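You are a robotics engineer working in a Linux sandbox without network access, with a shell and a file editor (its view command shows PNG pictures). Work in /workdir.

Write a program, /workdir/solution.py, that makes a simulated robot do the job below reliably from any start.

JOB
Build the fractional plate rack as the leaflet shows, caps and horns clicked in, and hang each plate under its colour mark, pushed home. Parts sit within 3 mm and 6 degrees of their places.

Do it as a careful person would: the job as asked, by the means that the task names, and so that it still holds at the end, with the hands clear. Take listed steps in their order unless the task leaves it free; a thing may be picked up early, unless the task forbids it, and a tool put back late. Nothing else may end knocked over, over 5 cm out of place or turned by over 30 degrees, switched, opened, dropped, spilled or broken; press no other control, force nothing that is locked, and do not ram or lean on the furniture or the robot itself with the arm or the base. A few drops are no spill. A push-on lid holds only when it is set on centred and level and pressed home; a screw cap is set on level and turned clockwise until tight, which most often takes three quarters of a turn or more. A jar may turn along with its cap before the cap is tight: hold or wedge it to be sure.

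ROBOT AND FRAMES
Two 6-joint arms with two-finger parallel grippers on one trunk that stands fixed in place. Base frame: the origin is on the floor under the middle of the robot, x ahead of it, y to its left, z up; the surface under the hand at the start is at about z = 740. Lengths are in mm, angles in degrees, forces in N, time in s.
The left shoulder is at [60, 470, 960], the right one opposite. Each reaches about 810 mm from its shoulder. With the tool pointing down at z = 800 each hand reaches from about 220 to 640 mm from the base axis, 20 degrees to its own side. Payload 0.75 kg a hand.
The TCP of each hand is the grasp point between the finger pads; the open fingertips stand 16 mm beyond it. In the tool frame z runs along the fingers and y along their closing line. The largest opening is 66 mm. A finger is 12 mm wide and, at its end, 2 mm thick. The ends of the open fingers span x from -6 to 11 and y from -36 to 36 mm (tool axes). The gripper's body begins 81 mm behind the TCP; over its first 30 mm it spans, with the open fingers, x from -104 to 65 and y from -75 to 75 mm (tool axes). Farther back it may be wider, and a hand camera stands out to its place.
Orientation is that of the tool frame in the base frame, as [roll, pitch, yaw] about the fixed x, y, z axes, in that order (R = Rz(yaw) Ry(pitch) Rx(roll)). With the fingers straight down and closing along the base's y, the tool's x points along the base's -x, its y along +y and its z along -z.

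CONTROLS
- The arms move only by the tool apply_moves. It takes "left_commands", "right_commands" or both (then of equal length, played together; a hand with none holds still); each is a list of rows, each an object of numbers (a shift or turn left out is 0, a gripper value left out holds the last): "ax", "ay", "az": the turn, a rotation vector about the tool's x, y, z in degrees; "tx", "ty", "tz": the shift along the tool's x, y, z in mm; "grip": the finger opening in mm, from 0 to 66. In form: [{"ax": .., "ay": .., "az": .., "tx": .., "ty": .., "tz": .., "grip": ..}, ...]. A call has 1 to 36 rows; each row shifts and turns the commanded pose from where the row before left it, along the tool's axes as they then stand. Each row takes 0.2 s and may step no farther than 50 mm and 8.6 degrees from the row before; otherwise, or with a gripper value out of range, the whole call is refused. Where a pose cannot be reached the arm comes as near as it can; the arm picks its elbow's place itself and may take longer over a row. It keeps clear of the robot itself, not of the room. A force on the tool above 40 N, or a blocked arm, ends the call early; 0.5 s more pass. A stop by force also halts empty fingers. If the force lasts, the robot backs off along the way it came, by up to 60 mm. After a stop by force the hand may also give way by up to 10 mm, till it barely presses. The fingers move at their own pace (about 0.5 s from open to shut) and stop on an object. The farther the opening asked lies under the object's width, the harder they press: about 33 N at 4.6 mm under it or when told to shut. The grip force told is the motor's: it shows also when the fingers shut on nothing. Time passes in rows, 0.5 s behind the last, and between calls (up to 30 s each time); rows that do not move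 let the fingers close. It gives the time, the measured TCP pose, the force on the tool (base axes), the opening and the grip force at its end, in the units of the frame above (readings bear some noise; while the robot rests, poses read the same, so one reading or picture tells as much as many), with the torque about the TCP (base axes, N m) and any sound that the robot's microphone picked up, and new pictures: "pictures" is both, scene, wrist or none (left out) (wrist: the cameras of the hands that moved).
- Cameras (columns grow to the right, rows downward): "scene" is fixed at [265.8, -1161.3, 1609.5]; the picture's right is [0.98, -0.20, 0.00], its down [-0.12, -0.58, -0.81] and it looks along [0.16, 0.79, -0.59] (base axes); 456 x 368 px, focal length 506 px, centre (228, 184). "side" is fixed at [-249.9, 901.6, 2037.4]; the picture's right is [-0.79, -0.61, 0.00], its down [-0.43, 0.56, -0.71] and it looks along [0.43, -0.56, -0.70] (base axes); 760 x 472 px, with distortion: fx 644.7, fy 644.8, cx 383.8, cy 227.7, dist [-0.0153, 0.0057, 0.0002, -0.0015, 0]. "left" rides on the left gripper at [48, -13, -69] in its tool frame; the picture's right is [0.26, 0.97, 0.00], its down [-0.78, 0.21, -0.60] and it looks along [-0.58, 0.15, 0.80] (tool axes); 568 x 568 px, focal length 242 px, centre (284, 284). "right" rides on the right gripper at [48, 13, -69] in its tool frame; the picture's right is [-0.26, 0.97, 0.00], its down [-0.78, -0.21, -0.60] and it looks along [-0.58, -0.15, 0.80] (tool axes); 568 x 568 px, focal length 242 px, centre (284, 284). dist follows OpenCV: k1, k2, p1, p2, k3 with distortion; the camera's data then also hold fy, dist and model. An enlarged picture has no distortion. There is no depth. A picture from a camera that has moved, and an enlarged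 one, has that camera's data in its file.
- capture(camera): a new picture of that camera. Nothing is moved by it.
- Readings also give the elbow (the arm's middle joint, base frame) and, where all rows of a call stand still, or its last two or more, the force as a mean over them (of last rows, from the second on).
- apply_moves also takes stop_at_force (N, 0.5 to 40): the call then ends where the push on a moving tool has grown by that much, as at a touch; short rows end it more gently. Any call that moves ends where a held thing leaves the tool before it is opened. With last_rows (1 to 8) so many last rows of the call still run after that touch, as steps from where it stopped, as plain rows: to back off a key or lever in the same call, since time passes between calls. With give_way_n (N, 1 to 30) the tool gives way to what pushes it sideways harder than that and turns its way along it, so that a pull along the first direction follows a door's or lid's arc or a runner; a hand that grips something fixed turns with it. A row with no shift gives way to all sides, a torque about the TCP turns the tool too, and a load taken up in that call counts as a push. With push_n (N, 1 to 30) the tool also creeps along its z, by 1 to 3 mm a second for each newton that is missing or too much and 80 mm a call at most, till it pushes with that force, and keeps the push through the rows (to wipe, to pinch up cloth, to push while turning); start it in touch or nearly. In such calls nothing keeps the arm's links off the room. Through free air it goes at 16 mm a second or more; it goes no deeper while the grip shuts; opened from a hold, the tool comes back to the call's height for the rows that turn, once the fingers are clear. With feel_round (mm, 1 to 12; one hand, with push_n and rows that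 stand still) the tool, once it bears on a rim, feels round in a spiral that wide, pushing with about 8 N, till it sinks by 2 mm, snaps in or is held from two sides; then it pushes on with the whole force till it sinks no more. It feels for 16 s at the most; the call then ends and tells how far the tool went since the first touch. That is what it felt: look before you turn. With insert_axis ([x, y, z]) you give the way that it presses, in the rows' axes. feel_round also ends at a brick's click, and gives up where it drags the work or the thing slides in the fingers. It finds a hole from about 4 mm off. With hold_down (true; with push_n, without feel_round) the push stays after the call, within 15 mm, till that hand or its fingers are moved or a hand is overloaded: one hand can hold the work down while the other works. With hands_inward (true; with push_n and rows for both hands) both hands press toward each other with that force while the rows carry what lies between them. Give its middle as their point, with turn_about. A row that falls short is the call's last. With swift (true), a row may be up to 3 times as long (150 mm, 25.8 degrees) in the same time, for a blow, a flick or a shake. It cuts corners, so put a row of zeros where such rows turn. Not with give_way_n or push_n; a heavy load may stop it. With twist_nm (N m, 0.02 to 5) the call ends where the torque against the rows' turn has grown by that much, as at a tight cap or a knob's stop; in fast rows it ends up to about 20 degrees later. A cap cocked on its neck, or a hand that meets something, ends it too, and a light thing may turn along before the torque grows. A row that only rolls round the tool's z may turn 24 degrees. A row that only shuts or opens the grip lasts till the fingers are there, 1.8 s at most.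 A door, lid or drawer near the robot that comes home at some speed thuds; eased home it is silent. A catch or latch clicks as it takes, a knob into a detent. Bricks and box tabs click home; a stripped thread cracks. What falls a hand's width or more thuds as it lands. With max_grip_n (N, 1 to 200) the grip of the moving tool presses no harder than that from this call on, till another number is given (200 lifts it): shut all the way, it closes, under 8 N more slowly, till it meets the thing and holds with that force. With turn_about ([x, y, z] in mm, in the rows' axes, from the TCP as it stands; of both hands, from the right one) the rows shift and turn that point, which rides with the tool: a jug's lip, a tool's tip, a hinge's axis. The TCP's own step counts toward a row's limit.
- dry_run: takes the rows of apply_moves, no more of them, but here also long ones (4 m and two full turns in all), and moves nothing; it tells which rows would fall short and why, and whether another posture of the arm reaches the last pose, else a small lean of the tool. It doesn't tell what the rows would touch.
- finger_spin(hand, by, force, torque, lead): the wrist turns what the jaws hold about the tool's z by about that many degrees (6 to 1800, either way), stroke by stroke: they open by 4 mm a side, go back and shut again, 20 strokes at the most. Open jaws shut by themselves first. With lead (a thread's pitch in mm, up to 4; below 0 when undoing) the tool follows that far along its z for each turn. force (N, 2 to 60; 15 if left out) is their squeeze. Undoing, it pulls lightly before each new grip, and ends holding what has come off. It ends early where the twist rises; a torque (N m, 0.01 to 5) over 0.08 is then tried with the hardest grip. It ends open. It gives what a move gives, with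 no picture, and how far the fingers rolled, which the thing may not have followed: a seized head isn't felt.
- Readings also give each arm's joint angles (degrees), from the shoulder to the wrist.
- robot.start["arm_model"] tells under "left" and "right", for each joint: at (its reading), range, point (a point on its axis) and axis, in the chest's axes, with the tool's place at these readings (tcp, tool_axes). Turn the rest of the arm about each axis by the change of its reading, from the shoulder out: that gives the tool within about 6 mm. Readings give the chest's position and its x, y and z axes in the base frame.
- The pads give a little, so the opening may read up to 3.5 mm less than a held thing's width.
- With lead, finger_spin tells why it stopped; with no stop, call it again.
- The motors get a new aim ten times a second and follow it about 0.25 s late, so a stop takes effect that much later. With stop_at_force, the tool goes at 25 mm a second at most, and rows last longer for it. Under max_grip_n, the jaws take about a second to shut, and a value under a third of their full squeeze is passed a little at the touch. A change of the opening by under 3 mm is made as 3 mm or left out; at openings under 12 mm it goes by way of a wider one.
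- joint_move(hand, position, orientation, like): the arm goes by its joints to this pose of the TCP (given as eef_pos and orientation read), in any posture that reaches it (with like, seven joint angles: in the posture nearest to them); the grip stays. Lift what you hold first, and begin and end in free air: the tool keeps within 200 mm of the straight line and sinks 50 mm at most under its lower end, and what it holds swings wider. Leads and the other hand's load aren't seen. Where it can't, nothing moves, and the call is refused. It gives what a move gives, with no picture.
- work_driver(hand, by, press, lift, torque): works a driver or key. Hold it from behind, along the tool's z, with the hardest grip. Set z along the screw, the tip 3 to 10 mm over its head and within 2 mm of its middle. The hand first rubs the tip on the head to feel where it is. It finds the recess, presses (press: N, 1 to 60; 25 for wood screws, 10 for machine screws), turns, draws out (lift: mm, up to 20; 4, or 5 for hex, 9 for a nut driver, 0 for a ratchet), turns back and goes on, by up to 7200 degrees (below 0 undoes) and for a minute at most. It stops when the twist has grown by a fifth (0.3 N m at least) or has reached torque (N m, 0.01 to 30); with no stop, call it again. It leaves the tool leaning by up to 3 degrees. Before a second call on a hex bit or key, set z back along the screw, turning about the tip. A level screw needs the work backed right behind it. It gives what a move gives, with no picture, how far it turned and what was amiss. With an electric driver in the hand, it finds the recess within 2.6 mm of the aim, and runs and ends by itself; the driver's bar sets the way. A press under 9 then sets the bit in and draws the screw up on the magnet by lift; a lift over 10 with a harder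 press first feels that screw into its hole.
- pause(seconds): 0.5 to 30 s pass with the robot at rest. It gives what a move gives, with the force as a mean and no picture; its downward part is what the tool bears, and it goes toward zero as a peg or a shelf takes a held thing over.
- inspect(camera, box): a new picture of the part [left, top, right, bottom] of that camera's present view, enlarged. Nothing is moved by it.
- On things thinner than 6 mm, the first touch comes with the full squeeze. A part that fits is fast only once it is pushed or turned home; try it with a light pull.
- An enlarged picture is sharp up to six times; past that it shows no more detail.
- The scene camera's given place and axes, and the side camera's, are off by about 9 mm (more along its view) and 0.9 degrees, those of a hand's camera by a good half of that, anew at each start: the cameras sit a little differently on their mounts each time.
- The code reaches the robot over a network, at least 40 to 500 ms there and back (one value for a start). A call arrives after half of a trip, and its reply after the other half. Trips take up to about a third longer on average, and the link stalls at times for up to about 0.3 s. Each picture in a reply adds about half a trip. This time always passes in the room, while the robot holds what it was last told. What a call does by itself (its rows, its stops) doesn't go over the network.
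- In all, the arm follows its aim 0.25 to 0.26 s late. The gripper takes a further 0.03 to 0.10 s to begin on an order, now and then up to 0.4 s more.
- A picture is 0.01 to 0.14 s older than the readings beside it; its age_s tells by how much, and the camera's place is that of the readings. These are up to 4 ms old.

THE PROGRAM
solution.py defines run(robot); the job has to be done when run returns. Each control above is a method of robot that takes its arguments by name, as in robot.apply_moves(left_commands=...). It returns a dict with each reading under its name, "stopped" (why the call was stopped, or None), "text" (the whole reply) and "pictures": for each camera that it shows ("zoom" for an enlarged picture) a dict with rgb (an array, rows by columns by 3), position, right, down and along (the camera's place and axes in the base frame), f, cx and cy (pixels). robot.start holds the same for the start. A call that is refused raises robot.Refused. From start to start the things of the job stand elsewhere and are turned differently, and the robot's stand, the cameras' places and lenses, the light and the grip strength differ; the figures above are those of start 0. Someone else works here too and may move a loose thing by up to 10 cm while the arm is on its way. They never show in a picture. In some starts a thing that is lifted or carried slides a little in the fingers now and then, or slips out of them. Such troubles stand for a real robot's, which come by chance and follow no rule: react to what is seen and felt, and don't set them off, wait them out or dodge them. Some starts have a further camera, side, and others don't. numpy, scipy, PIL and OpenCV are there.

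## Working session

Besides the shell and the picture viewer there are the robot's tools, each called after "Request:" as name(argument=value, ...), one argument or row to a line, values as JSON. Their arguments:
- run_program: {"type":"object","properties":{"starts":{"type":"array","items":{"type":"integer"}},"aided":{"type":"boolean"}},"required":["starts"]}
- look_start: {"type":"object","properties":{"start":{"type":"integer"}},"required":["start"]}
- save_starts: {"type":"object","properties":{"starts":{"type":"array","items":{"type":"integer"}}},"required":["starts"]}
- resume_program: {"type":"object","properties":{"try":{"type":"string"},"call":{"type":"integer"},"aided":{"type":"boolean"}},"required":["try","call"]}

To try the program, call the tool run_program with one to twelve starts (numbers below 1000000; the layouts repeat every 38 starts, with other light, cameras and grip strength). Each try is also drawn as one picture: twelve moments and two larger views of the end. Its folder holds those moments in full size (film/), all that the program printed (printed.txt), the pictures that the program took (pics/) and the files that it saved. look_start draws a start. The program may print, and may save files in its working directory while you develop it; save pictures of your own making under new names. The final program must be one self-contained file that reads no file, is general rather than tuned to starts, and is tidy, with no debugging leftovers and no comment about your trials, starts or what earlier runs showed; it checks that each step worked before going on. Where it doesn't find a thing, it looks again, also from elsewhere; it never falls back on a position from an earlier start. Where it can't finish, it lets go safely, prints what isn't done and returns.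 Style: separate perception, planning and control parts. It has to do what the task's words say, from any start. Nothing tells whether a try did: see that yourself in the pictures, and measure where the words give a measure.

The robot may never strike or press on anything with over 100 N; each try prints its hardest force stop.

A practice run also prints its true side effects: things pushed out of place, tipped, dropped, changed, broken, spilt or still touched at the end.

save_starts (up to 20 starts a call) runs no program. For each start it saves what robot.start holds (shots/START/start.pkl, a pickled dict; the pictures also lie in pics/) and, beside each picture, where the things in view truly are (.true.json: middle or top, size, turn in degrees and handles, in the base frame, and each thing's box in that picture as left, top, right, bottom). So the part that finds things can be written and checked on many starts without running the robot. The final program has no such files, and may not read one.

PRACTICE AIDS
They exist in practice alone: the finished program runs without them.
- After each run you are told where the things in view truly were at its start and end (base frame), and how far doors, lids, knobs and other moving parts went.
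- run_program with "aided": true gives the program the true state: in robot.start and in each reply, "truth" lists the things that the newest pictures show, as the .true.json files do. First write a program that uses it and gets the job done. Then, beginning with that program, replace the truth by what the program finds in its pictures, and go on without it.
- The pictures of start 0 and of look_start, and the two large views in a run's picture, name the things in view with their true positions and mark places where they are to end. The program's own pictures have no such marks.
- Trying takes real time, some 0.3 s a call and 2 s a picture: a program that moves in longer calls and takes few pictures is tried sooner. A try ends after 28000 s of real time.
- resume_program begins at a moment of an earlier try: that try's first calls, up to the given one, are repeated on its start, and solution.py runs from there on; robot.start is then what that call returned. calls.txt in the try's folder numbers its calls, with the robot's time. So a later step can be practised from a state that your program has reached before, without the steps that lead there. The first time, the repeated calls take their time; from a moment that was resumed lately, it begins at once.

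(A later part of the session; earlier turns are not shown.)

```bash
cd /workdir && cat parts/50_control.py parts/70_handling.py
```

```text
# ======================================================================================
# Control: moving one arm and its fingers
# ======================================================================================

class Trouble(Exception):
    """A step has not gone as planned."""


class Missing(Trouble):
    """A part is not where it was thought to be."""


class Link:
    """The robot's controls, and the clicks that its replies have told of."""

    def __init__(self, robot):
        self.robot, self.start, self.heard = robot, robot.start, Counter()

    def call(self, control, **arguments):
        try:
            reply = getattr(self.robot, control)(**arguments)
        except self.robot.Refused as refusal:
            raise Trouble(f'a call was refused: {refusal}') from refusal
        self.heard.update(re.findall('snap|pop', ' '.join(re.findall('heard: .*', reply['text']))))
        return reply


class Arm:
    """One arm.  Poses given to it and by it are true poses of the tool in the base frame."""

    ROW_SHIFT, ROW_TURN, MOST_ROWS = 38.0, 7 * DEG, 36
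    RUN_UP, MOST_LAG, MOST_GIVE, LASTING, WAIST_TORQUE = 7.0, 19.0, 7.0, 8.0, 9400.0

    def __init__(self, link, side):
        self.link, self.side = link, side
        self._read(link.start)
        self.mount = inverse(forward(side, self.q)) @ given_camera(link.start['pictures'][side])
        self.eye = self.mount
        self.calibration, self.drive = Calibration(side), Drive(side, self.q)
        self.held = self.hold = self.grasp = self.twin = None
        self.mishaps = []

    def _read(self, reply):
        axes = Rotation.from_euler('xyz', reply[f'{self.side}_orientation'], degrees=True).as_matrix()
        self.q = backward(self.side, pose(reply[f'{self.side}_eef_pos'], axes))
        self.opening, self.force = reply[f'{self.side}_grip_width'], np.array(reply[f'{self.side}_wrist_force'])
        self.reply = reply

    def _call(self, rows, **options):
        """Plays rows; false if the call was stopped, which makes both arms' commands the measured poses."""
        before, reply = self.q, self.link.call('apply_moves', **{f'{self.side}_commands': rows}, **options)
        for arm in (self, self.twin):
            arm._read(reply)
            if reply['stopped']:
                arm.drive.restart(arm.q, 3.0)
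        self.calibration.travelled(abs(self.q - before).sum())
        for arm in (self, self.twin):
            arm._mind_load()
        return not reply['stopped']

    def _mind_load(self):
        part = self.held
        if part:
            part.pose = self.tool @ self.hold
            if self.opening < self.grasp.width / 2 or f'({self.side} hand): the held thing left' in self.reply['text']:
                self.forget()
                self.line(backed(self.tool, 30))
                raise Missing(f'the {part.kind} has slipped from the fingers')

    @property
    def tool(self):
        return self.calibration.tool(self.q)

    @property
    def hand(self):
        return Body('hand', hand_solids(max(self.opening, 0.0)), self.tool)

    def recalibrate(self, camera, covariance):
        self.calibration.learn(self.q, self.eye, camera, covariance)
        if self.held:
            self.held.pose = self.tool @ self.hold

    def _straight(self, start, goal):
        """The joint path along a straight line."""
        way = difference(goal, start)
        count = int(np.linalg.norm(way[:3]) / 10 + np.linalg.norm(way[3:]) / (4 * DEG)) + 1
        path = [self.calibration.joints(moved(start, way * k / count)) for k in range(count + 1)]
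        if any(q is None for q in path) or abs(np.diff(path, axis=0)).max() > 40 * DEG:
            raise Trouble(f'the {self.side} arm cannot follow the line')
        return path

    def _timed(self, corners, pace):
        """A joint path cut into rows, eased in and out."""
        dense = sampled(corners)
        tools = [forward(self.side, q) for q in dense]
        steps = np.array([difference(b, a) for a, b in zip(tools, tools[1:])])
        length = np.r_[0, np.cumsum(1e-6 + np.maximum.reduce([
            np.linalg.norm(steps[:, :3], axis=1) / self.ROW_SHIFT, np.linalg.norm(steps[:, 3:], axis=1) / self.ROW_TURN,
            abs(np.diff(dense, axis=0)).max(1) / (1.5 * self.ROW_TURN)]))] / pace
        speed = np.ones(int(length[-1] + 2.5))
        speed[0], speed[-2:] = 0.5, (0.5, 0.2)
        times = np.cumsum(speed) * length[-1] / speed.sum()
        return np.array([np.interp(times, length, angles) for angles in dense.T]).T

    def _play(self, path, grip=None, **options):
        """Takes the joints along a path that is cut into rows; false if that was stopped.

        The fingers close as it begins, or open as it ends.
        """
        rows = self.drive.moving(np.vstack([self.q, path]))
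        if grip is not None:
            rows[0 if grip < self.opening else max(len(rows) - 3, 0)]['grip'] = grip
        return all(self._call(rows[first:first + self.MOST_ROWS], **options)
                   for first in range(0, len(rows), self.MOST_ROWS))

    def follow(self, *legs, pace=1.0, touching=False, **options):
        """Goes along joint paths, and back the same way if it is stopped or held up.

        `touching` says that the hand or its load may end on something.
        """
        start, path = self.q, np.vstack([self._timed(leg, pace) for leg in legs])
        arrived = self._play(path, **options)
        if arrived and not touching:
            arrived = np.linalg.norm(difference(self.tool, self.calibration.tool(path[-1]))[:3]) < self.MOST_LAG
        if not arrived:
            self.mishaps += [] if touching else [self.tool]
            passed = path[:np.linalg.norm(path - self.q, axis=1).argmin()]
            self._play(self._timed([self.q, *passed[::-1], start], pace))
        if not touching and 'out of reach' not in self.reply['text']:
            self.drive.learn(self.q)
        if not arrived:
            raise Trouble(f'the {self.side} arm has met something')

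    def line(self, *goals, pace=0.5, **options):
        legs = [self._straight(start, goal) for start, goal in zip([self.tool, *goals], goals)]
        self.follow(*legs, pace=pace, **options)

    def miss(self, goal, direction, points=(TIP,)):
        """The farthest that any of some points of the tool's frame lies from its goal, mainly across a direction."""
        gaps = apply(goal, points) - apply(self.tool, points)
        return np.linalg.norm(gaps - 0.6 * np.outer(gaps @ direction, direction), axis=1).max()

    def settle(self, goal, direction, tolerance, points=(TIP,), tries=4):
        """Comes up to a pose in free air along a direction, so that the joints' play is taken up for going on."""
        for _ in range(tries):
            behind = (goal[:3, 3] - self.tool[:3, 3]) @ direction
            self.line(*([shifted(goal, -self.RUN_UP * direction)] if behind < self.RUN_UP else []), goal)
            if self.miss(goal, direction, points) < tolerance:
                break

    def grip(self, opening):
        self._call([{'grip': opening}])

    def exert(self, point, *forces):
        """Has the tool, held up where it is, exert some forces in turn at one of its points; the last one stays."""
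        if np.any(forces) or self.drive.pressed.any():
            self._call([row for force in forces for row in self.drive.pressing(self.q, point, force)])

    def _bearable(self, point, force):
        """A force at a point, with as much added sideways as keeps its torque within what the waist can give."""
        lever = point - SHOULDERS[self.side]
        torque = np.cross(lever, force)[2]
        return force - EY * (torque - np.clip(torque, -self.WAIST_TORQUE, self.WAIST_TORQUE)) / lever[0]

    def push(self, point, direction, forces, steady=None, downward=0.0):
        """Presses on a point with one force after the other, till something snaps or gives way.

        Each is eased within its call, since the robot gives up a command that stays far from its joints.
        `steady` is called to take up the other hand's part in this again after a stop.
        """
        start, point, snaps = self.tool, apply(inverse(self.tool), point), self.link.heard['snap']
        for force in forces:
            if steady and self.reply['stopped']:
                steady()
            full = self._bearable(apply(start, point), force * direction - downward * EZ)
            self.exert(point, full, full, full, min(force, self.LASTING) * direction - downward * EZ)
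            given = np.linalg.norm(apply(self.tool, point) - apply(start, point))
            if self.link.heard['snap'] > snaps or given > self.MOST_GIVE:
                break
        self.exert(point, np.zeros(3))

    def take(self, part, grasp):
        self.held, self.hold, self.grasp = part, inverse(self.tool) @ part.pose, grasp
        self.drive.bear((apply(self.hold, part.solids[0].centre), WEIGHTS[part.kind] * EZ))

    def forget(self):
        self.held = None
        self.drive.bear(None)

    def release(self, opening):
        self.forget()
        self.grip(opening)


# ======================================================================================
# Handling: the two arms at work, guided by the cameras
# ======================================================================================

class Worker:
    """Picks parts up, passes them on, lines them up, puts them down and presses them."""

    HOLD_DOWN, NUDGES, LIGHT_TOUCH = 18.0, (6, 8), 18.0
    LOOKOUTS = ((330, 260), (330, 450), (480, 330), (300, 160))

    def __init__(self, robot):
        self.link = Link(robot)
        self.arms = {side: Arm(self.link, side) for side in SHOULDERS}
        self.arms['left'].twin, self.arms['right'].twin = self.arms['right'], self.arms['left']
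        self.sight = Sight(self.link, self.arms)
        self.scene = self.planner = None

    def holder(self, part):
        return next((arm for arm in self.arms.values() if arm.held is part), None)

    @staticmethod
    def rest_posture(arm, x=330.0, y=450.0):
        return backward(arm.side, pointing([x, y * np.sign(SHOULDERS[arm.side][1]), 1010], leaning((EY, -10)), EY))

    def survey(self):
        """Finds the kit, first from one pair of lookouts and then from others."""
        for lookout in self.LOOKOUTS:
            for arm in self.arms.values():
                arm.follow([arm.q, self.rest_posture(arm, *lookout)], grip=66)
                if arm.eye is arm.mount:
                    self.sight.find_eye(arm)
            if self.sight.find_kit():
                self.scene, self.planner = self.sight.scene, Planner(self.sight.scene, self.arms)
                return
        raise Trouble('the kit is nowhere to be seen')

    def stand_back(self, *lookout):
        """Takes both hands, open, to their rest or to a pair of lookouts; the lower one goes first."""
        for arm in sorted(self.arms.values(), key=lambda arm: arm.tool[2, 3]):
            goal = self.rest_posture(arm, *lookout)
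            if abs(goal - arm.q).max() > 3 * DEG:
                self.travel(arm, goal, 66)

    def find(self, part, guesses=()):
        """Looks for a part where it may well be and then all over the table, from one lookout after the other."""
        for lookout in (None, *self.LOOKOUTS):
            if lookout:
                self.stand_back(*lookout)
            views = self.sight.overview()
            if (guesses and self.sight.locate(part, guesses, list(views.values()), spread(4, 5))
                    or self.sight.search(part, views)):
                part.way_out = LIFTS[part.kind] * EZ
                return
        raise Trouble(f'the {part.kind} is nowhere to be seen')

    def travel(self, arm, goal, grip=None, onward=()):
        """Goes to a posture by a free route; an empty other hand makes way for that and for the onward poses."""
        other = arm.twin
        corners = self.planner.route(arm, goal, grip, other if other.held else None)
        postures = [q for q in (*sampled(corners, 8 * DEG), *map(arm.calibration.joints, onward)) if q is not None]
        if not other.held and arms_gap(arm, postures, other, other.q) < Planner.ARMS_GAP:
            other.follow(self.planner.route(other, self.rest_posture(other)))
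        arm.follow(corners, grip=grip)

    def travel_to(self, arm, tool, grip=None, onward=()):
        goal = arm.calibration.joints(tool)
        if goal is None:
            raise Trouble(f'the {arm.side} arm cannot reach there')
        self.travel(arm, goal, grip, onward)

    def watch(self, arm, part, where, onward=()):
        """Has the other hand's camera watch a part in some pose; gives that camera's name, or None if it cannot."""
        other, skin = arm.twin, SKINS[part.kind]
        postures = [q for q in (arm.q, *map(arm.calibration.joints, onward)) if q is not None]
        goal = self.planner.lookout(other, apply(where, skin[::len(skin) // 25]), arm, postures,
                                    (330, 390) if part.kind == 'panel' else (240, 300, 360))
        if goal is None:
            return None
        if abs(goal - other.q).max() > DEG or other.opening < 60:
            other.follow(self.planner.route(other, goal, 66, arm), grip=66)
        return other.side

    def views_of(self, part, arm, watcher):
        """A part as the hand's own camera sees it, and enlarged as the watching one does."""
        return [self.sight.look(arm.side)] + ([self.sight.close_up(watcher, part)] if watcher else [])

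    def grasp(self, part, plan):
        """Closes a hand on a part, looking at it afresh from two distances before the fingers go round it."""
        arm, grasp, tool = plan.arm, plan.grasp, plan.tools[0]
        relative, opening, part.firm = inverse(part.pose) @ tool, min(grasp.width + APPROACH_PLAY, 66), False
        self.travel_to(arm, backed(tool, grasp.depth + STANDOFF), opening, [tool])
        for shift, turn, back in ((4, 5, grasp.depth + 2), (1.5, 2, 0)):
            prior = spread([shift, shift, shift if self.holder(part) else 1],
                           [1, 2, turn / 3 if part.kind == 'panel' else turn])
            if not self.sight.locate(part, [part.pose], [self.sight.look(arm.side)], prior):
                arm.line(backed(tool, grasp.depth + STANDOFF))
                raise Missing(f'the {part.kind} is no longer where it was')
            part.pose = most_alike(part.kind, part.pose, tool @ inverse(relative))
            arm.settle(backed(part.pose @ relative, back), tool[:3, 2], 1.6 if back == 0 else 2.5)
        arm.grip(0)
        if not grasp.width - 3.5 < arm.opening < grasp.width + 2.5:
            arm.mishaps.append(arm.tool)
            arm.grip(opening)
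            arm.line(backed(arm.tool, grasp.depth + STANDOFF))
            raise Missing(f'the fingers did not close on the {part.kind}')
        arm.take(part, grasp)

    def pick_up(self, part, plan):
        self.grasp(part, plan)
        plan.arm.line(shifted(plan.arm.tool, part.way_out))

    def measure_load(self, arm, watcher):
        """Finds how the part lies in the hand: about as it lay before, or else swung round the fingertips."""
        part, views = arm.held, self.views_of(arm.held, arm, watcher)
        part.pose, tip = arm.tool @ pinched(part.kind, arm.grasp, arm.hold), apply(arm.tool, TIP)
        prior = spread([2.5, 0.25, 2.5], [2.5, 5, 2], arm.tool[:3, :3])
        swung = [motion(np.r_[0, 0, 0, turn * DEG * arm.tool[:3, 1]], tip) @ part.pose for turn in range(-75, 76, 25)]
        if not (self.sight.locate(part, [part.pose], views, prior, tip)
                or self.sight.locate(part, swung, views, 7 * prior, tip)):
            raise Trouble(f'the {part.kind} is not to be seen in the hand')
        arm.hold = inverse(arm.tool) @ part.pose

    @staticmethod
    def tool_for(arm, goal):
        """The pose of the tool that puts its load at a goal."""
        return most_alike(arm.held.kind, goal, arm.held.pose) @ inverse(arm.hold)

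    def line_up(self, arm, watcher, goal, direction, points, tolerance):
        """Brings some points of the load, by sight and along a direction, to where they lie in a goal pose."""
        planned = arm.hold
        for _ in range(3):
            self.measure_load(arm, watcher)
            if has_slid(arm.held.kind, arm.hold, planned):
                raise Trouble(f'the {arm.held.kind} has slid in the fingers')
            tool, in_hand = self.tool_for(arm, goal), apply(arm.hold, points)
            if arm.miss(tool, direction, in_hand) < 10:
                break
            arm.line(shifted(tool, -arm.RUN_UP * direction))
        arm.settle(tool, direction, tolerance, in_hand)

    def carry(self, plan, place):
        """Carries the load to where its way in begins; gives the camera that watches there."""
        arm, tool = plan.arm, plan.tools[-1]
        self.travel_to(arm, shifted(tool, -place.way_in), onward=[tool])
        return self.watch(arm, arm.held, shifted(place.pose, -place.way_in / 2), [tool])

    def let_go(self, arm):
        arm.release(min(arm.grasp.width + RELEASE_PLAY, 66))
        arm.line(backed(arm.tool, arm.grasp.depth + STANDOFF))

    def hand_over(self, giver, place):
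        """Passes the load to the other hand, so that that one can bring it to a Place."""
        part, taker = giver.held, giver.twin
        offer, plan = self.planner.handover(giver, taker, place)
        taken = inverse(offer @ giver.hold) @ plan.tools[0]
        self.travel_to(giver, offer)
        self.measure_load(giver, None)
        self.grasp(part, plan._replace(tools=[part.pose @ taken]))
        self.let_go(giver)

    def _set_down(self, plan, place):
        arm, part, watcher = plan.arm, plan.arm.held, self.carry(plan, place)
        self.line_up(arm, watcher, shifted(place.pose, -0.3 * place.way_in), -EZ, np.zeros((1, 3)), 1.5)
        arm.line(self.tool_for(arm, place.pose), pace=0.2, touching=True)
        self.let_go(arm)
        part.pose, part.way_out = most_alike(part.kind, place.pose, part.pose), -place.way_in

    def put_down(self, arm, onward):
        """Sets the load on the table, so that it can be taken anew to a Place."""
        place, plan = self.planner.stopover(arm.held, onward, partial(self.planner.placing, arm))
        if place is None:
            raise Trouble(f'the {arm.held.kind} cannot be brought to its place')
        self._set_down(plan, place)

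    def put_back(self, arm, origin):
        """Lets go of the load where it came from, or else on a free spot of the table."""
        for place in (Place(origin, -arm.held.way_out, seat=False), *self.planner.stops(arm.held)):
            plan = self.planner.placing(arm, place)
            if plan.arm:
                return self._set_down(plan, place)
        raise Trouble(f'the {arm.held.kind} cannot be put down')

    def _touch(self, plan, way_in):
        """Brings shut fingertips along their way in to where a plan has them press; gives where they came from."""
        (arm, tool), direction = plan, unit(way_in)
        start = shifted(tool, -way_in)
        self.travel_to(arm, shifted(start, -15 * direction), 0, [tool])
        self.sight.look(arm.side)
        arm.settle(start, direction, 1.5)
        arm.line(shifted(tool, direction), pace=0.25, touching=True, stop_at_force=self.LIGHT_TOUCH)
        return shifted(start, -15 * direction)

    def press(self, part, seat, tools, way_in):
        """Pushes a part into its seat with shut fingertips, in the best of some poses; gives the arm."""
        plan = self.planner.press(part, seat, tools, way_in)[1]
        if plan is None:
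            raise Trouble(f'neither hand can press the {part.kind}')
        arm, start = plan[0], self._touch(plan, way_in)
        arm.push(apply(arm.tool, TIP), unit(way_in), self.NUDGES)
        part.pose = seat
        arm.line(start)
        return arm

    @contextmanager
    def holding_down(self, busy, spots):
        """Has the other hand press down meanwhile, on the best of some spots given for each of some bodies."""
        plan = min((self.planner.press(body, body.pose, touches(each, -EZ, 70), -15 * EZ, busy)
                    for body, each in spots.items()), key=lambda pair: pair[0])[1]
        if plan is None:
            yield None
            return
        arm, start = plan[0], self._touch(plan, -15 * EZ)
        steady = partial(arm.exert, TIP, -self.HOLD_DOWN * EZ)
        steady()
        try:
            yield steady
        finally:
            arm.exert(TIP, np.zeros(3))
            arm.line(start)
```

```bash
cd /workdir && cat parts/60_planning.py
```

```text
# ======================================================================================
# Planning: grasps, presses, lookouts and routes that are within reach and touch nothing else
# ======================================================================================

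APPROACH_PLAY, RELEASE_PLAY, STANDOFF = 18.0, 8.0, 40.0
ROUND = ('horn', *RINGS)

Grasp = namedtuple('Grasp', 'tool width depth cost passing')
Place = namedtuple('Place', 'pose way_in play sides seat', defaults=[RELEASE_PLAY, tuple(SHOULDERS), True])
Transfer = namedtuple('Transfer', 'cost arm grasp tools')
NO_TRANSFER = Transfer(np.inf, None, None, None)


def place_of(part):
    return Place(part.pose, -part.way_out, APPROACH_PLAY, seat=False)


def pointing(tip, along, across):
    """The tool's pose with its fingertips at a point, given its z and roughly its y."""
    along = unit(along)
    across = unit(across - (across @ along) * along)
    axes = np.c_[np.cross(across, along), across, along]
    return pose(tip - axes @ TIP, axes)


def leaning(*turns):
    """Straight down, turned by some degrees about each of some axes in turn."""
    along = -EZ
    for axis, degrees in turns:
        along = rot(axis * degrees * DEG) @ along
    return along


def panel_grasps():
    for y, lean, skew, s in product((-30, -15, 0, 15, 30), range(-50, 51, 10), (0, -5, -10), SIDES):
        tool = pointing([0, y, PANEL_HEIGHT - 20], leaning((EY, skew), (EX, lean)), s * EX)
        yield Grasp(tool, 12, 30, (skew / 8) ** 2, 0)


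def cap_grasps():
    """Only a pinch on its legs and from above can seat a cap; the others serve to turn it over."""
    leans = [*product(range(-50, 51, 10), (-10, 0, 10)), *product((-160, -135, -110, -80, 80, 110, 135, 160), [0])]
    for (across, width), (lean, skew), s in product(((EX, 30.2), (EY, 21)), leans, SIDES):
        along = leaning((np.cross(across, EZ), skew), (across, lean))
        seats = width > 30 and abs(lean) <= 50
        yield Grasp(pointing(-4 * EZ if seats else 2 * along - 2 * EZ, along, s * across), width, 12 if seats else 20,
                    (lean / 40) ** 2 + (skew / 8) ** 2 if seats else np.inf, (skew / 8) ** 2 + (width < 30))


def horn_grasps():
    """A horn is pushed in best from behind its nose, and passed on best from near its peg."""
    for x, lean, s in product((-12, -4, 4, 14), (-90, -60, -30, *range(0, 71, 10)), SIDES):
        along = leaning((EY, -lean))
        yield Grasp(pointing(x * EX + 4 * along, along, s * EY), 2 * HORN_RADIUS, 32,
                    ((70 - lean) / 30) ** 2 + abs(x + 8) / 50 if lean >= 0 else np.inf, (14 - x) / 5 + max(lean, 0) / 40)


def ring_grasps(radius, bore, thickness, *_):
    """A ring is hung by a pinch on its faces; one that lies flat is picked up by its wall."""
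    deepest = bore + 2.5 + 0.2 * (radius - bore)
    for lean in (-40, -20, 0, 20, 40):
        tool = pointing((deepest + TIP_HALF * abs(np.sin(lean * DEG))) * EZ, leaning((EX, lean)), EX)
        cost = (lean / (2.5 * (radius - bore))) ** 2
        yield Grasp(tool, thickness, radius - deepest + 4, cost, cost)
    for skew, s in product((-10, 0, 10), SIDES):
        tool = pointing([thickness / 2 - 1.2, 0, (radius + bore) / 2], rot(skew * DEG * EY) @ EX, s * EZ)
        yield Grasp(tool, radius - bore, thickness + 4, np.inf, 3 + abs(skew) / 5)


def touches(spots, direction, straightness):
    """The (cost, pose) of the tool in which its shut fingertips press in a direction on some (cost, point) spots."""
    tools = []
    for lean, roll, spin in product(range(0, 81, 10), range(-60, 61, 15), range(0, 360, 45)):
        along = leaning((EY, -lean), (EX, roll))
        off_line = np.arccos(np.clip(along @ direction, -1, 1)) / DEG
        if off_line < 62:
            shape = pointing(np.zeros(3), along, rot(along * spin * DEG) @ np.cross(along, EX + 1e-3 * EZ))
            corners = apply(shape, np.r_[FINGER[:4], FINGER[:4] * np.array([1, -1, 1])])
            shape = shifted(shape, -np.average(corners, axis=0, weights=np.exp(2 * corners @ direction)))
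            tools += [(cost + (off_line / straightness) ** 2, shifted(shape, point)) for cost, point in spots]
    return tools


def touches_along_horn(face):
    """The (cost, pose) of the tool in which its shut fingertips, just above a horn, press on a ring's face."""
    return [((roll / 25) ** 2 + ((lean - 40) / 15) ** 2, face @ pose(rotation=rot(roll * DEG * EX))
             @ pointing([-1, 0, HORN_RADIUS + 4.5], leaning((EY, -lean)), s * EX))
            for roll in range(-45, 46, 15) for lean in (30, 35, 40, 45) for s in SIDES]


def turns_of(kind):
    """The turns that leave a part looking the same."""
    flips = [np.eye(3)] if kind in ('panel', 'horn') else [np.eye(3), rot(np.pi * EZ)]
    spins = range(0, 360, 10) if kind in ROUND else [0]
    return [pose(rotation=flip @ rot(spin * DEG * EX)) for flip in flips for spin in spins]


GRASPS = {'panel': list(panel_grasps()), 'cap': list(cap_grasps()), 'horn': list(horn_grasps()),
          **{kind: list(ring_grasps(*ring)) for kind, ring in RINGS.items()}}
TURNS = {kind: turns_of(kind) for kind in SOLIDS}
SKINS = {kind: np.vstack([solid.skin(10) for solid in solids]) for kind, solids in SOLIDS.items()}
FINGER_SKIN = np.vstack([finger_solids(FINGER, 0, False)[1].skin(5), finger_solids(CARRIAGE, 0, False)[1].skin(10)])
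BODY_SKIN = np.vstack([solid.skin(12) for solid in HAND_BODY])
CAMERA_SKIN = block([-11, -11, -22], [11, 11, 1], GRIPPER_GREY).skin(8)


def most_alike(kind, goal, near):
    """Of the poses that look like the goal, the one that is turned least from another."""
    goal = max((goal @ turn for turn in TURNS[kind]), key=lambda alike: np.trace(alike[:3, :3].T @ near[:3, :3]))
    return goal @ pose(rotation=rot(EX * rotvec(inverse(goal) @ near)[0])) if kind in ROUND else goal


def slide(kind, grasp, hold):
    """The motion, in the tool's frame, from where a grasp means a part to lie to where it does lie."""
    return hold @ inverse(most_alike(kind, inverse(grasp.tool), hold))


def pinched(kind, grasp, hold):
    """A part's pose in the tool's frame, shifted to where the shut fingers must have it."""
    slid = slide(kind, grasp, hold)
    return shifted(hold, ((TIP - apply(slid, TIP)) @ slid[:3, 1]) * slid[:3, 1])


def has_slid(kind, hold, before):
    """Whether a part lies in the hand far from where it lay before."""
    way = difference(hold, most_alike(kind, before, hold))
    return np.linalg.norm(way[:3]) > 8 or np.linalg.norm(way[3:]) > 12 * DEG


def approach(grasp, tool):
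    return [backed(tool, back) for back in (0, grasp.depth, grasp.depth + STANDOFF)]


def pivoting(kind, where, tool):
    """The cost of the torque with which a part's weight turns it between the fingertips."""
    lever = apply(where, SOLIDS[kind][0].centre) - apply(tool, TIP)
    return (np.cross(lever, WEIGHTS[kind] * EZ) @ tool[:3, 1] / 70) ** 2


def hand_cloud(arm, opening, load=None):
    """Points on the hand, and on a load given as (kind, hold), with the room that each should have."""
    finger = FINGER_SKIN + EY * opening / 2
    points = np.vstack([finger, finger * [1, -1, 1], BODY_SKIN, apply(arm.mount, CAMERA_SKIN)])
    margins = np.clip(2.5 + 0.1 * (TIP[2] - points[:, 2]), 0, 8)
    if load:
        skin = apply(load[1], SKINS[load[0]])
        points, margins = np.r_[points, skin], np.r_[margins, np.full(len(skin), 4.0)]
    return points, margins


class Obstacles:
    """Some bodies, and the table or another floor."""

    def __init__(self, bodies, floor=TABLE_Z):
        self.floor = floor
        self.solids = [(inverse(body.pose), solid) for body in bodies for solid in body.solids]
        corners = [apply(body.pose, solid.corners) for body in bodies for solid in body.solids]
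        self.low, self.high = np.array([c.min(0) for c in corners]), np.array([c.max(0) for c in corners])

    def room(self, tool, cloud, scale=1.0):
        """The least share of its margin that any point of a cloud keeps; 1 if all keep all of it."""
        points, margins = apply(tool, cloud[0]), scale * cloud[1]
        share = min(((points[:, 2] - self.floor) / margins).min(), 1.0)
        low, high = points - margins[:, None], points + margins[:, None]
        for k in np.nonzero(((self.low < high.max(0)) & (self.high > low.min(0))).all(1))[0]:
            near = ((self.low[k] < high) & (self.high[k] > low)).all(1)
            if near.any():
                frame, solid = self.solids[k]
                share = min(share, (-solid.depth(apply(frame, points[near])) / margins[near]).min())
        return share

    def crowding(self, tools, cloud, scale=1.0):
        """The cost of the tightest of some poses of a cloud."""
        share = 1.0
        for tool in tools:
            share = min(share, self.room(tool, cloud, scale))
            if share < 0.3:
                return np.inf
        return 12 * (1 - share) ** 2


def strain(arm, *tools):
    """The cost of the worst of some poses of the tool; infinite beyond reach or near a joint's limit.

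    Poses like those in which the arm has had a mishap cost more.
    """
    worst = 0.0
    for tool in tools:
        q = arm.calibration.joints(tool) if tool[2, 2] < 0.2 else None
        if q is None:
            return np.inf
        wrist = tool[:3, 3] - WRIST_TO_TCP * tool[:3, 2]
        if np.hypot(*(wrist - SHOULDERS[arm.side])[:2]) < 170 or (wrist[0] < 210 and wrist[2] < 1190 - 1.4 * wrist[0]):
            return np.inf
        waist, shoulder, elbow, roll, pitch, spin = q / DEG
        if not (abs(waist) < 100 and -90 < shoulder < 67 and 26 < elbow < 155 and abs(roll) < 140
                and 14 < pitch < 110 and abs(spin) < 160):
            return np.inf
        mishaps = sum(np.exp(-np.sum((difference(tool, other) / sigmas(50, 20)) ** 2)) for other in arm.mishaps)
        worst = max(worst, (max(65 - elbow, 0) / 20) ** 2 + (max(35 - pitch, 0) / 12) ** 2
                    + (roll / 90) ** 2 + (spin / 130) ** 4 + 4 * mishaps)
    return worst


def arm_spheres(arm, q, bare):
    """Spheres that hold an arm, and unless it is taken `bare`, its fingers and its load."""
    tool, elbow = arm.calibration.tool(q), elbow_of(arm.side, q)
    wrist = tool[:3, 3] - WRIST_TO_TCP * tool[:3, 2]
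    spheres = [(*point, 45) for point in (*np.linspace(SHOULDERS[arm.side], elbow, 5), *np.linspace(elbow, wrist, 6))]
    spheres += [(*apply(tool, point), radius) for point, radius in (
        ((0, 0, -145), 50), ((-75, 0, -108), 40), ((50, 0, -80), 30), ((0, 0, -55), 38),
        *(((0, y, -92), 35) for y in (-45, 0, 45)))]
    if not bare:
        spheres += [(*apply(tool, point), 40) for point in ((0, 0, -5), (0, -35, -55), (0, 35, -55))]
        if arm.held:
            spheres += [(*point, 15) for point in apply(tool @ arm.hold, SKINS[arm.held.kind][::8])]
    return np.array(spheres)


def arms_gap(arm, postures, other, q, bare=False):
    """The least distance between one arm in any of some postures and the other arm."""
    mine, theirs = np.vstack([arm_spheres(arm, posture, bare) for posture in postures]), arm_spheres(other, q, bare)
    return (np.linalg.norm(mine[:, None, :3] - theirs[:, :3], axis=2) - mine[:, 3:] - theirs[:, 3]).min()


def closeness(arm, tools, other, q):
    """The cost of how near an arm comes, in some poses of its tool, to another that works at the same spot."""
    gap = arms_gap(arm, [arm.calibration.joints(tool) for tool in tools], other, q, bare=True)
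    return np.inf if gap < 20 else (max(60 - gap, 0) / 25) ** 2


def cheapest(options, extra_cost, limit=np.inf):
    """The (cost, option) that is cheapest once a further cost, dearer to work out, is added."""
    best = (np.inf, None)
    for cost, option in sorted(options, key=lambda pair: pair[0]):
        if cost >= min(best[0], limit):
            break
        best = min(best, (cost + extra_cost(option), option), key=lambda pair: pair[0])
    return best


class Planner:
    ARMS_GAP = 35.0

    def __init__(self, scene, arms):
        self.scene, self.arms = scene, arms

    def transfer(self, part, places, holds=None):
        """The best of some (arm, grasp) holds for a part at each of some Places, with the tool's poses there."""
        rest = self.scene.obstacles(part)
        others, around = Obstacles(rest), [Obstacles(rest + [part.at(place.pose)]) for place in places]

        def options(arm, grasp, place):
            for turn in TURNS[part.kind]:
                tool = place.pose @ turn @ grasp.tool
                cost = strain(arm, tool, shifted(tool, -place.way_in), backed(tool, grasp.depth + STANDOFF))
                outward = max(tool[1, 2] * np.sign(SHOULDERS[arm.side][1]), 0)
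                yield cost + pivoting(part.kind, place.pose, tool) + (outward / 0.3) ** 2, tool

        def crowding(arm, grasp, place, obstacles, tool):
            ways_in = [shifted(tool, -share * place.way_in) for share in (0, 0.5, 1)]
            return (obstacles.crowding(approach(grasp, tool), hand_cloud(arm, min(grasp.width + place.play, 66)))
                    + others.crowding(ways_in, hand_cloud(arm, grasp.width)))

        ways = []
        for arm, grasp in holds or product(self.arms.values(), GRASPS[part.kind]):
            cost = grasp.cost if places[-1].seat else grasp.passing
            if cost < np.inf and all(arm.side in place.sides for place in places):
                choices = [list(options(arm, grasp, place)) for place in places]
                ways.append((cost + sum(min(cost for cost, _ in each) for each in choices), cost, arm, grasp, choices))
        best = NO_TRANSFER
        for bound, cost, arm, grasp, choices in sorted(ways, key=lambda way: way[0]):
            if bound >= best.cost:
                break
            tools = []
            for place, each, obstacles in zip(places, choices, around):
                extra, tool = cheapest(each, partial(crowding, arm, grasp, place, obstacles), best.cost - cost)
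                cost, tools = cost + extra, tools + [tool]
                if cost >= best.cost:
                    break
            else:
                best = Transfer(cost, arm, grasp, tools)
        return best

    def picking(self, parts, place):
        """Which of some parts to pick up, and how, so that it can be brought to a Place or else be passed on."""
        def direct(part):
            return self.transfer(part, [place_of(part), place])

        def relayed(part):
            if part.kind in ROUND:
                return self.transfer(part, [place_of(part)])
            return self.stopover(part, place, lambda stop: self.transfer(part, [place_of(part), stop]))[1]

        for way in (direct, relayed):
            plan, part = min(((way(part), part) for part in parts), key=lambda pair: pair[0].cost)
            if plan.arm:
                return part, plan
        raise Trouble(f'the {parts[0].kind} is out of reach')

    def placing(self, arm, place):
        """How an arm can bring its load to a Place, as it lies in the hand or else as it nearly lies there."""
        lying = arm.grasp._replace(tool=inverse(arm.hold))
        plan = self.transfer(arm.held, [place], [(arm, lying)])
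        if plan.arm or has_slid(arm.held.kind, arm.hold, inverse(arm.grasp.tool)):
            return plan
        return self.transfer(arm.held, [place], [(arm, arm.grasp)])

    def _takings(self, giver, taker, place):
        """The (cost, grasp, pose in the giver's frame) in which one hand can take the other's load on to a Place."""
        part, hand = giver.held, Obstacles([giver.hand.at(np.eye(4))], floor=-np.inf)
        for grasp in GRASPS[part.kind]:
            onward = self.transfer(part, [place], [(taker, grasp)]).cost
            shut, wide = (hand_cloud(taker, min(grasp.width + play, 66)) for play in (0, APPROACH_PLAY))
            for tool in (giver.hold @ turn @ grasp.tool for turn in TURNS[part.kind]):
                if onward < np.inf and tool[2, 2] < 0.3:
                    yield (onward + hand.crowding([tool], shut, 2) + hand.crowding(approach(grasp, tool), wide, 2.5),
                           grasp, tool)

    def handover(self, giver, taker, place):
        """The tool's pose in which one arm can offer its load, and how the other takes it from there to a Place."""
        part, toward = giver.held, np.sign(SHOULDERS[taker.side][1])
        takings = sorted(self._takings(giver, taker, place), key=lambda taking: taking[0])[:120]
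        around, options = Obstacles(self.scene.obstacles(part)), []
        for lean, yaw, spin in product((0, 25, 50, 75), (0, 30), range(0, 360, 30)):
            along = leaning((EX, toward * lean), (EZ, -toward * yaw))
            offer = pointing([370, -toward * 20, TABLE_Z + 210], along, rot(along * spin * DEG) @ EX)
            giving = strain(giver, offer, backed(offer, 70)) + pivoting(part.kind, offer @ giver.hold, offer)
            for cost, grasp, tool in takings * int(giving < np.inf):
                tools = approach(grasp, offer @ tool)
                cost += giving + strain(taker, *tools[::2]) + pivoting(part.kind, offer @ giver.hold, tools[0])
                options.append((cost, (offer, grasp, tools)))

        def hindrance(option):
            offer, grasp, tools = option
            return (closeness(taker, tools, giver, giver.calibration.joints(offer))
                    + around.crowding(tools, hand_cloud(taker, 66), 4))

        cost, best = cheapest(options, hindrance)
        if best is None:
            raise Trouble(f'the {part.kind} cannot be passed to the other hand')
        return best[0], Transfer(cost, taker, best[1], best[2][:1])

    def stops(self, part):
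        """The free Places on the table where a part can be put down."""
        around, skin = Obstacles(self.scene.obstacles(part)), SKINS[part.kind]
        for rest, x, y in product(resting_poses(part.kind), (300, 340), (0, -60, 60)):
            where = on_table(x, y, 0) @ rest
            if around.room(shifted(where, 21 * EZ), (skin, np.full(len(skin), 20.0))) == 1:
                yield Place(where, -LIFTS[part.kind] * EZ, seat=False)

    def stopover(self, part, place, bringing):
        """A Place on the table from which a part can be taken anew to another, and the plan that brings it there."""
        best = (np.inf, None, NO_TRANSFER)
        for stop in self.stops(part):
            plan = bringing(stop)
            if plan.cost < best[0]:
                onward = self.transfer(part, [stop._replace(play=APPROACH_PLAY), place]).cost
                best = min(best, (plan.cost + onward, stop, plan), key=lambda option: option[0])
                if onward < 1.5 and best[0] < 8:
                    break
        return best[1:]

    def press(self, body, where, tools, way_in, busy=None):
        """The cost, the arm and the best of some (cost, pose) of the tool to press a body to where it belongs.

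        A `busy` arm stays where it is.
        """
        direction, arms = unit(way_in), [arm for arm in self.arms.values() if arm is not busy]
        obstacles = Obstacles(self.scene.obstacles(body) + ([busy.hand] if busy else []))
        pressed = Obstacles([body.at(where)])
        options = [(cost + strain(arm, tool, shifted(tool, -way_in)), (arm, tool))
                   for (cost, tool), arm in product(tools, arms)]

        def crowding(option):
            arm, tool = option
            tools, cloud = [shifted(tool, -share * way_in) for share in (0.05, 0.5, 1)], hand_cloud(arm, 0)
            cost = closeness(arm, tools, busy, busy.q) if busy else 0
            return cost if cost == np.inf else (cost + obstacles.crowding(tools, cloud)
                                                + pressed.crowding([shifted(tool, -3.5 * direction)], cloud))

        return cheapest(options, crowding)

    def lookout(self, arm, points, busy, postures, distances):
        """The joint angles from which an arm's camera sees some points past the busy arm in its postures."""
        middle, obstacles = points.mean(0), Obstacles(self.scene.obstacles())
        cloud, sideways = hand_cloud(arm, 66), np.sign(SHOULDERS[arm.side][1])
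        gaze = unit(arm.eye[:3, 2] + EZ)
        tools = []
        for far, turn, rise, roll in product(distances, (0, 20, 40, 60), (15, 30, 45), (-90, -45, 0, 45, 90)):
            away = rot(-sideways * turn * DEG * EZ) @ rot(rise * DEG * EY) @ -EX
            upright = pointing(np.zeros(3), -away, np.cross(-away, -EZ))[:3, :3]
            axes = rot(roll * DEG * away) @ upright @ rot(np.cross(gaze, EZ))
            tools.append((0.5, pose(middle + far * away - axes @ arm.eye[:3, 3], axes)))

        def cost(tool):
            away = (tool @ arm.eye)[:3, 3] - middle
            far = np.linalg.norm(away)
            return (strain(arm, tool) + (max(far - distances[0], 0) / 110) ** 2 + (max(distances[0] - far, 0) / 40) ** 2
                    + (np.arccos(-away[0] / far) / (55 * DEG)) ** 4)

        def hindrance(tool):
            q, camera = arm.calibration.joints(tool), tool @ arm.eye
            local = apply(inverse(camera), points)
            if (abs(local[:, :2]) > local[:, 2:]).any() or arms_gap(busy, postures, arm, q) < self.ARMS_GAP + 15:
                return np.inf
            if min(arms_gap(busy, postures[:1], arm, way) for way in sampled([arm.q, q], 15 * DEG)) < self.ARMS_GAP:
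                return np.inf
            hands = [Body('hand', hand_solids(66), tool), busy.hand.at(busy.calibration.tool(postures[-1]))]
            sight = points - camera[:3, 3]
            hidden = cast(hands, camera[:3, 3], unit(sight))[0] < np.linalg.norm(sight, axis=1)
            return 8 * hidden.mean() + (np.inf if obstacles.room(tool, cloud, 4) < 1 else 0)

        tool = cheapest([(move + cost(tool), tool) for move, tool in [(0, arm.tool), *tools]], hindrance)[1]
        return None if tool is None else arm.calibration.joints(tool)

    def route(self, arm, goal, grip=None, busy=None):
        """The corners of a free joint path to a posture: straight there, or by way of a raised arm."""
        obstacles = Obstacles(self.scene.obstacles(arm.held) + ([busy.hand] if busy else []))
        cloud = hand_cloud(arm, min(arm.opening, 66 if grip is None else grip), arm.held and (arm.held.kind, arm.hold))
        ends = np.array([apply(arm.calibration.tool(q), TIP) for q in (arm.q, goal)])

        def room(corners):
            share = min(arms_gap(arm, sampled(corners), busy, busy.q, bare=True) / 25, 1.0) if busy else 1.0
            for tool in map(arm.calibration.tool, sampled(corners)):
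                from_ends = np.linalg.norm(ends - apply(tool, TIP), axis=1)
                if from_ends[0] > 8 or np.linalg.norm(difference(tool, arm.tool)[3:]) > 4 * DEG:
                    share = min(share, obstacles.room(tool, cloud, np.clip(0.3 + from_ends.min() / 20, 0, 3.5)))
                if share < 0:
                    break
            return share

        def lifts(q):
            tool = arm.calibration.tool(q)
            inward = unit((SHOULDERS[arm.side] - tool[:3, 3]) * [1, 1, 0])
            shifts = [height * (EZ + share * inward) for height, share in ((40, 0.4), (90, 0.4), (100, 0), (170, 0.3))]
            shifts += [-120 * tool[:3, 2], 60 * EZ + 130 * inward]
            ways = [(np.linalg.norm(shift), shifted(tool, shift)) for shift in shifts]
            return [(0, q), (200, q - 20 * DEG * np.eye(6)[1])] + [
                (far, arm.calibration.joints(way)) for far, way in ways if strain(arm, way) < np.inf]

        best = (0.0, None)
        for (_, first), (_, last) in sorted(product(lifts(arm.q), lifts(goal)), key=lambda ends: ends[0][0] + ends[1][0]):
            corners = [arm.q, first, last, goal]
            best = max(best, (room(corners), corners), key=lambda pair: pair[0])
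            if best[0] == 1:
                break
        if best[0] < 0.4:
            raise Trouble(f'there is no free way for the {arm.side} arm')
        return best[1]
```

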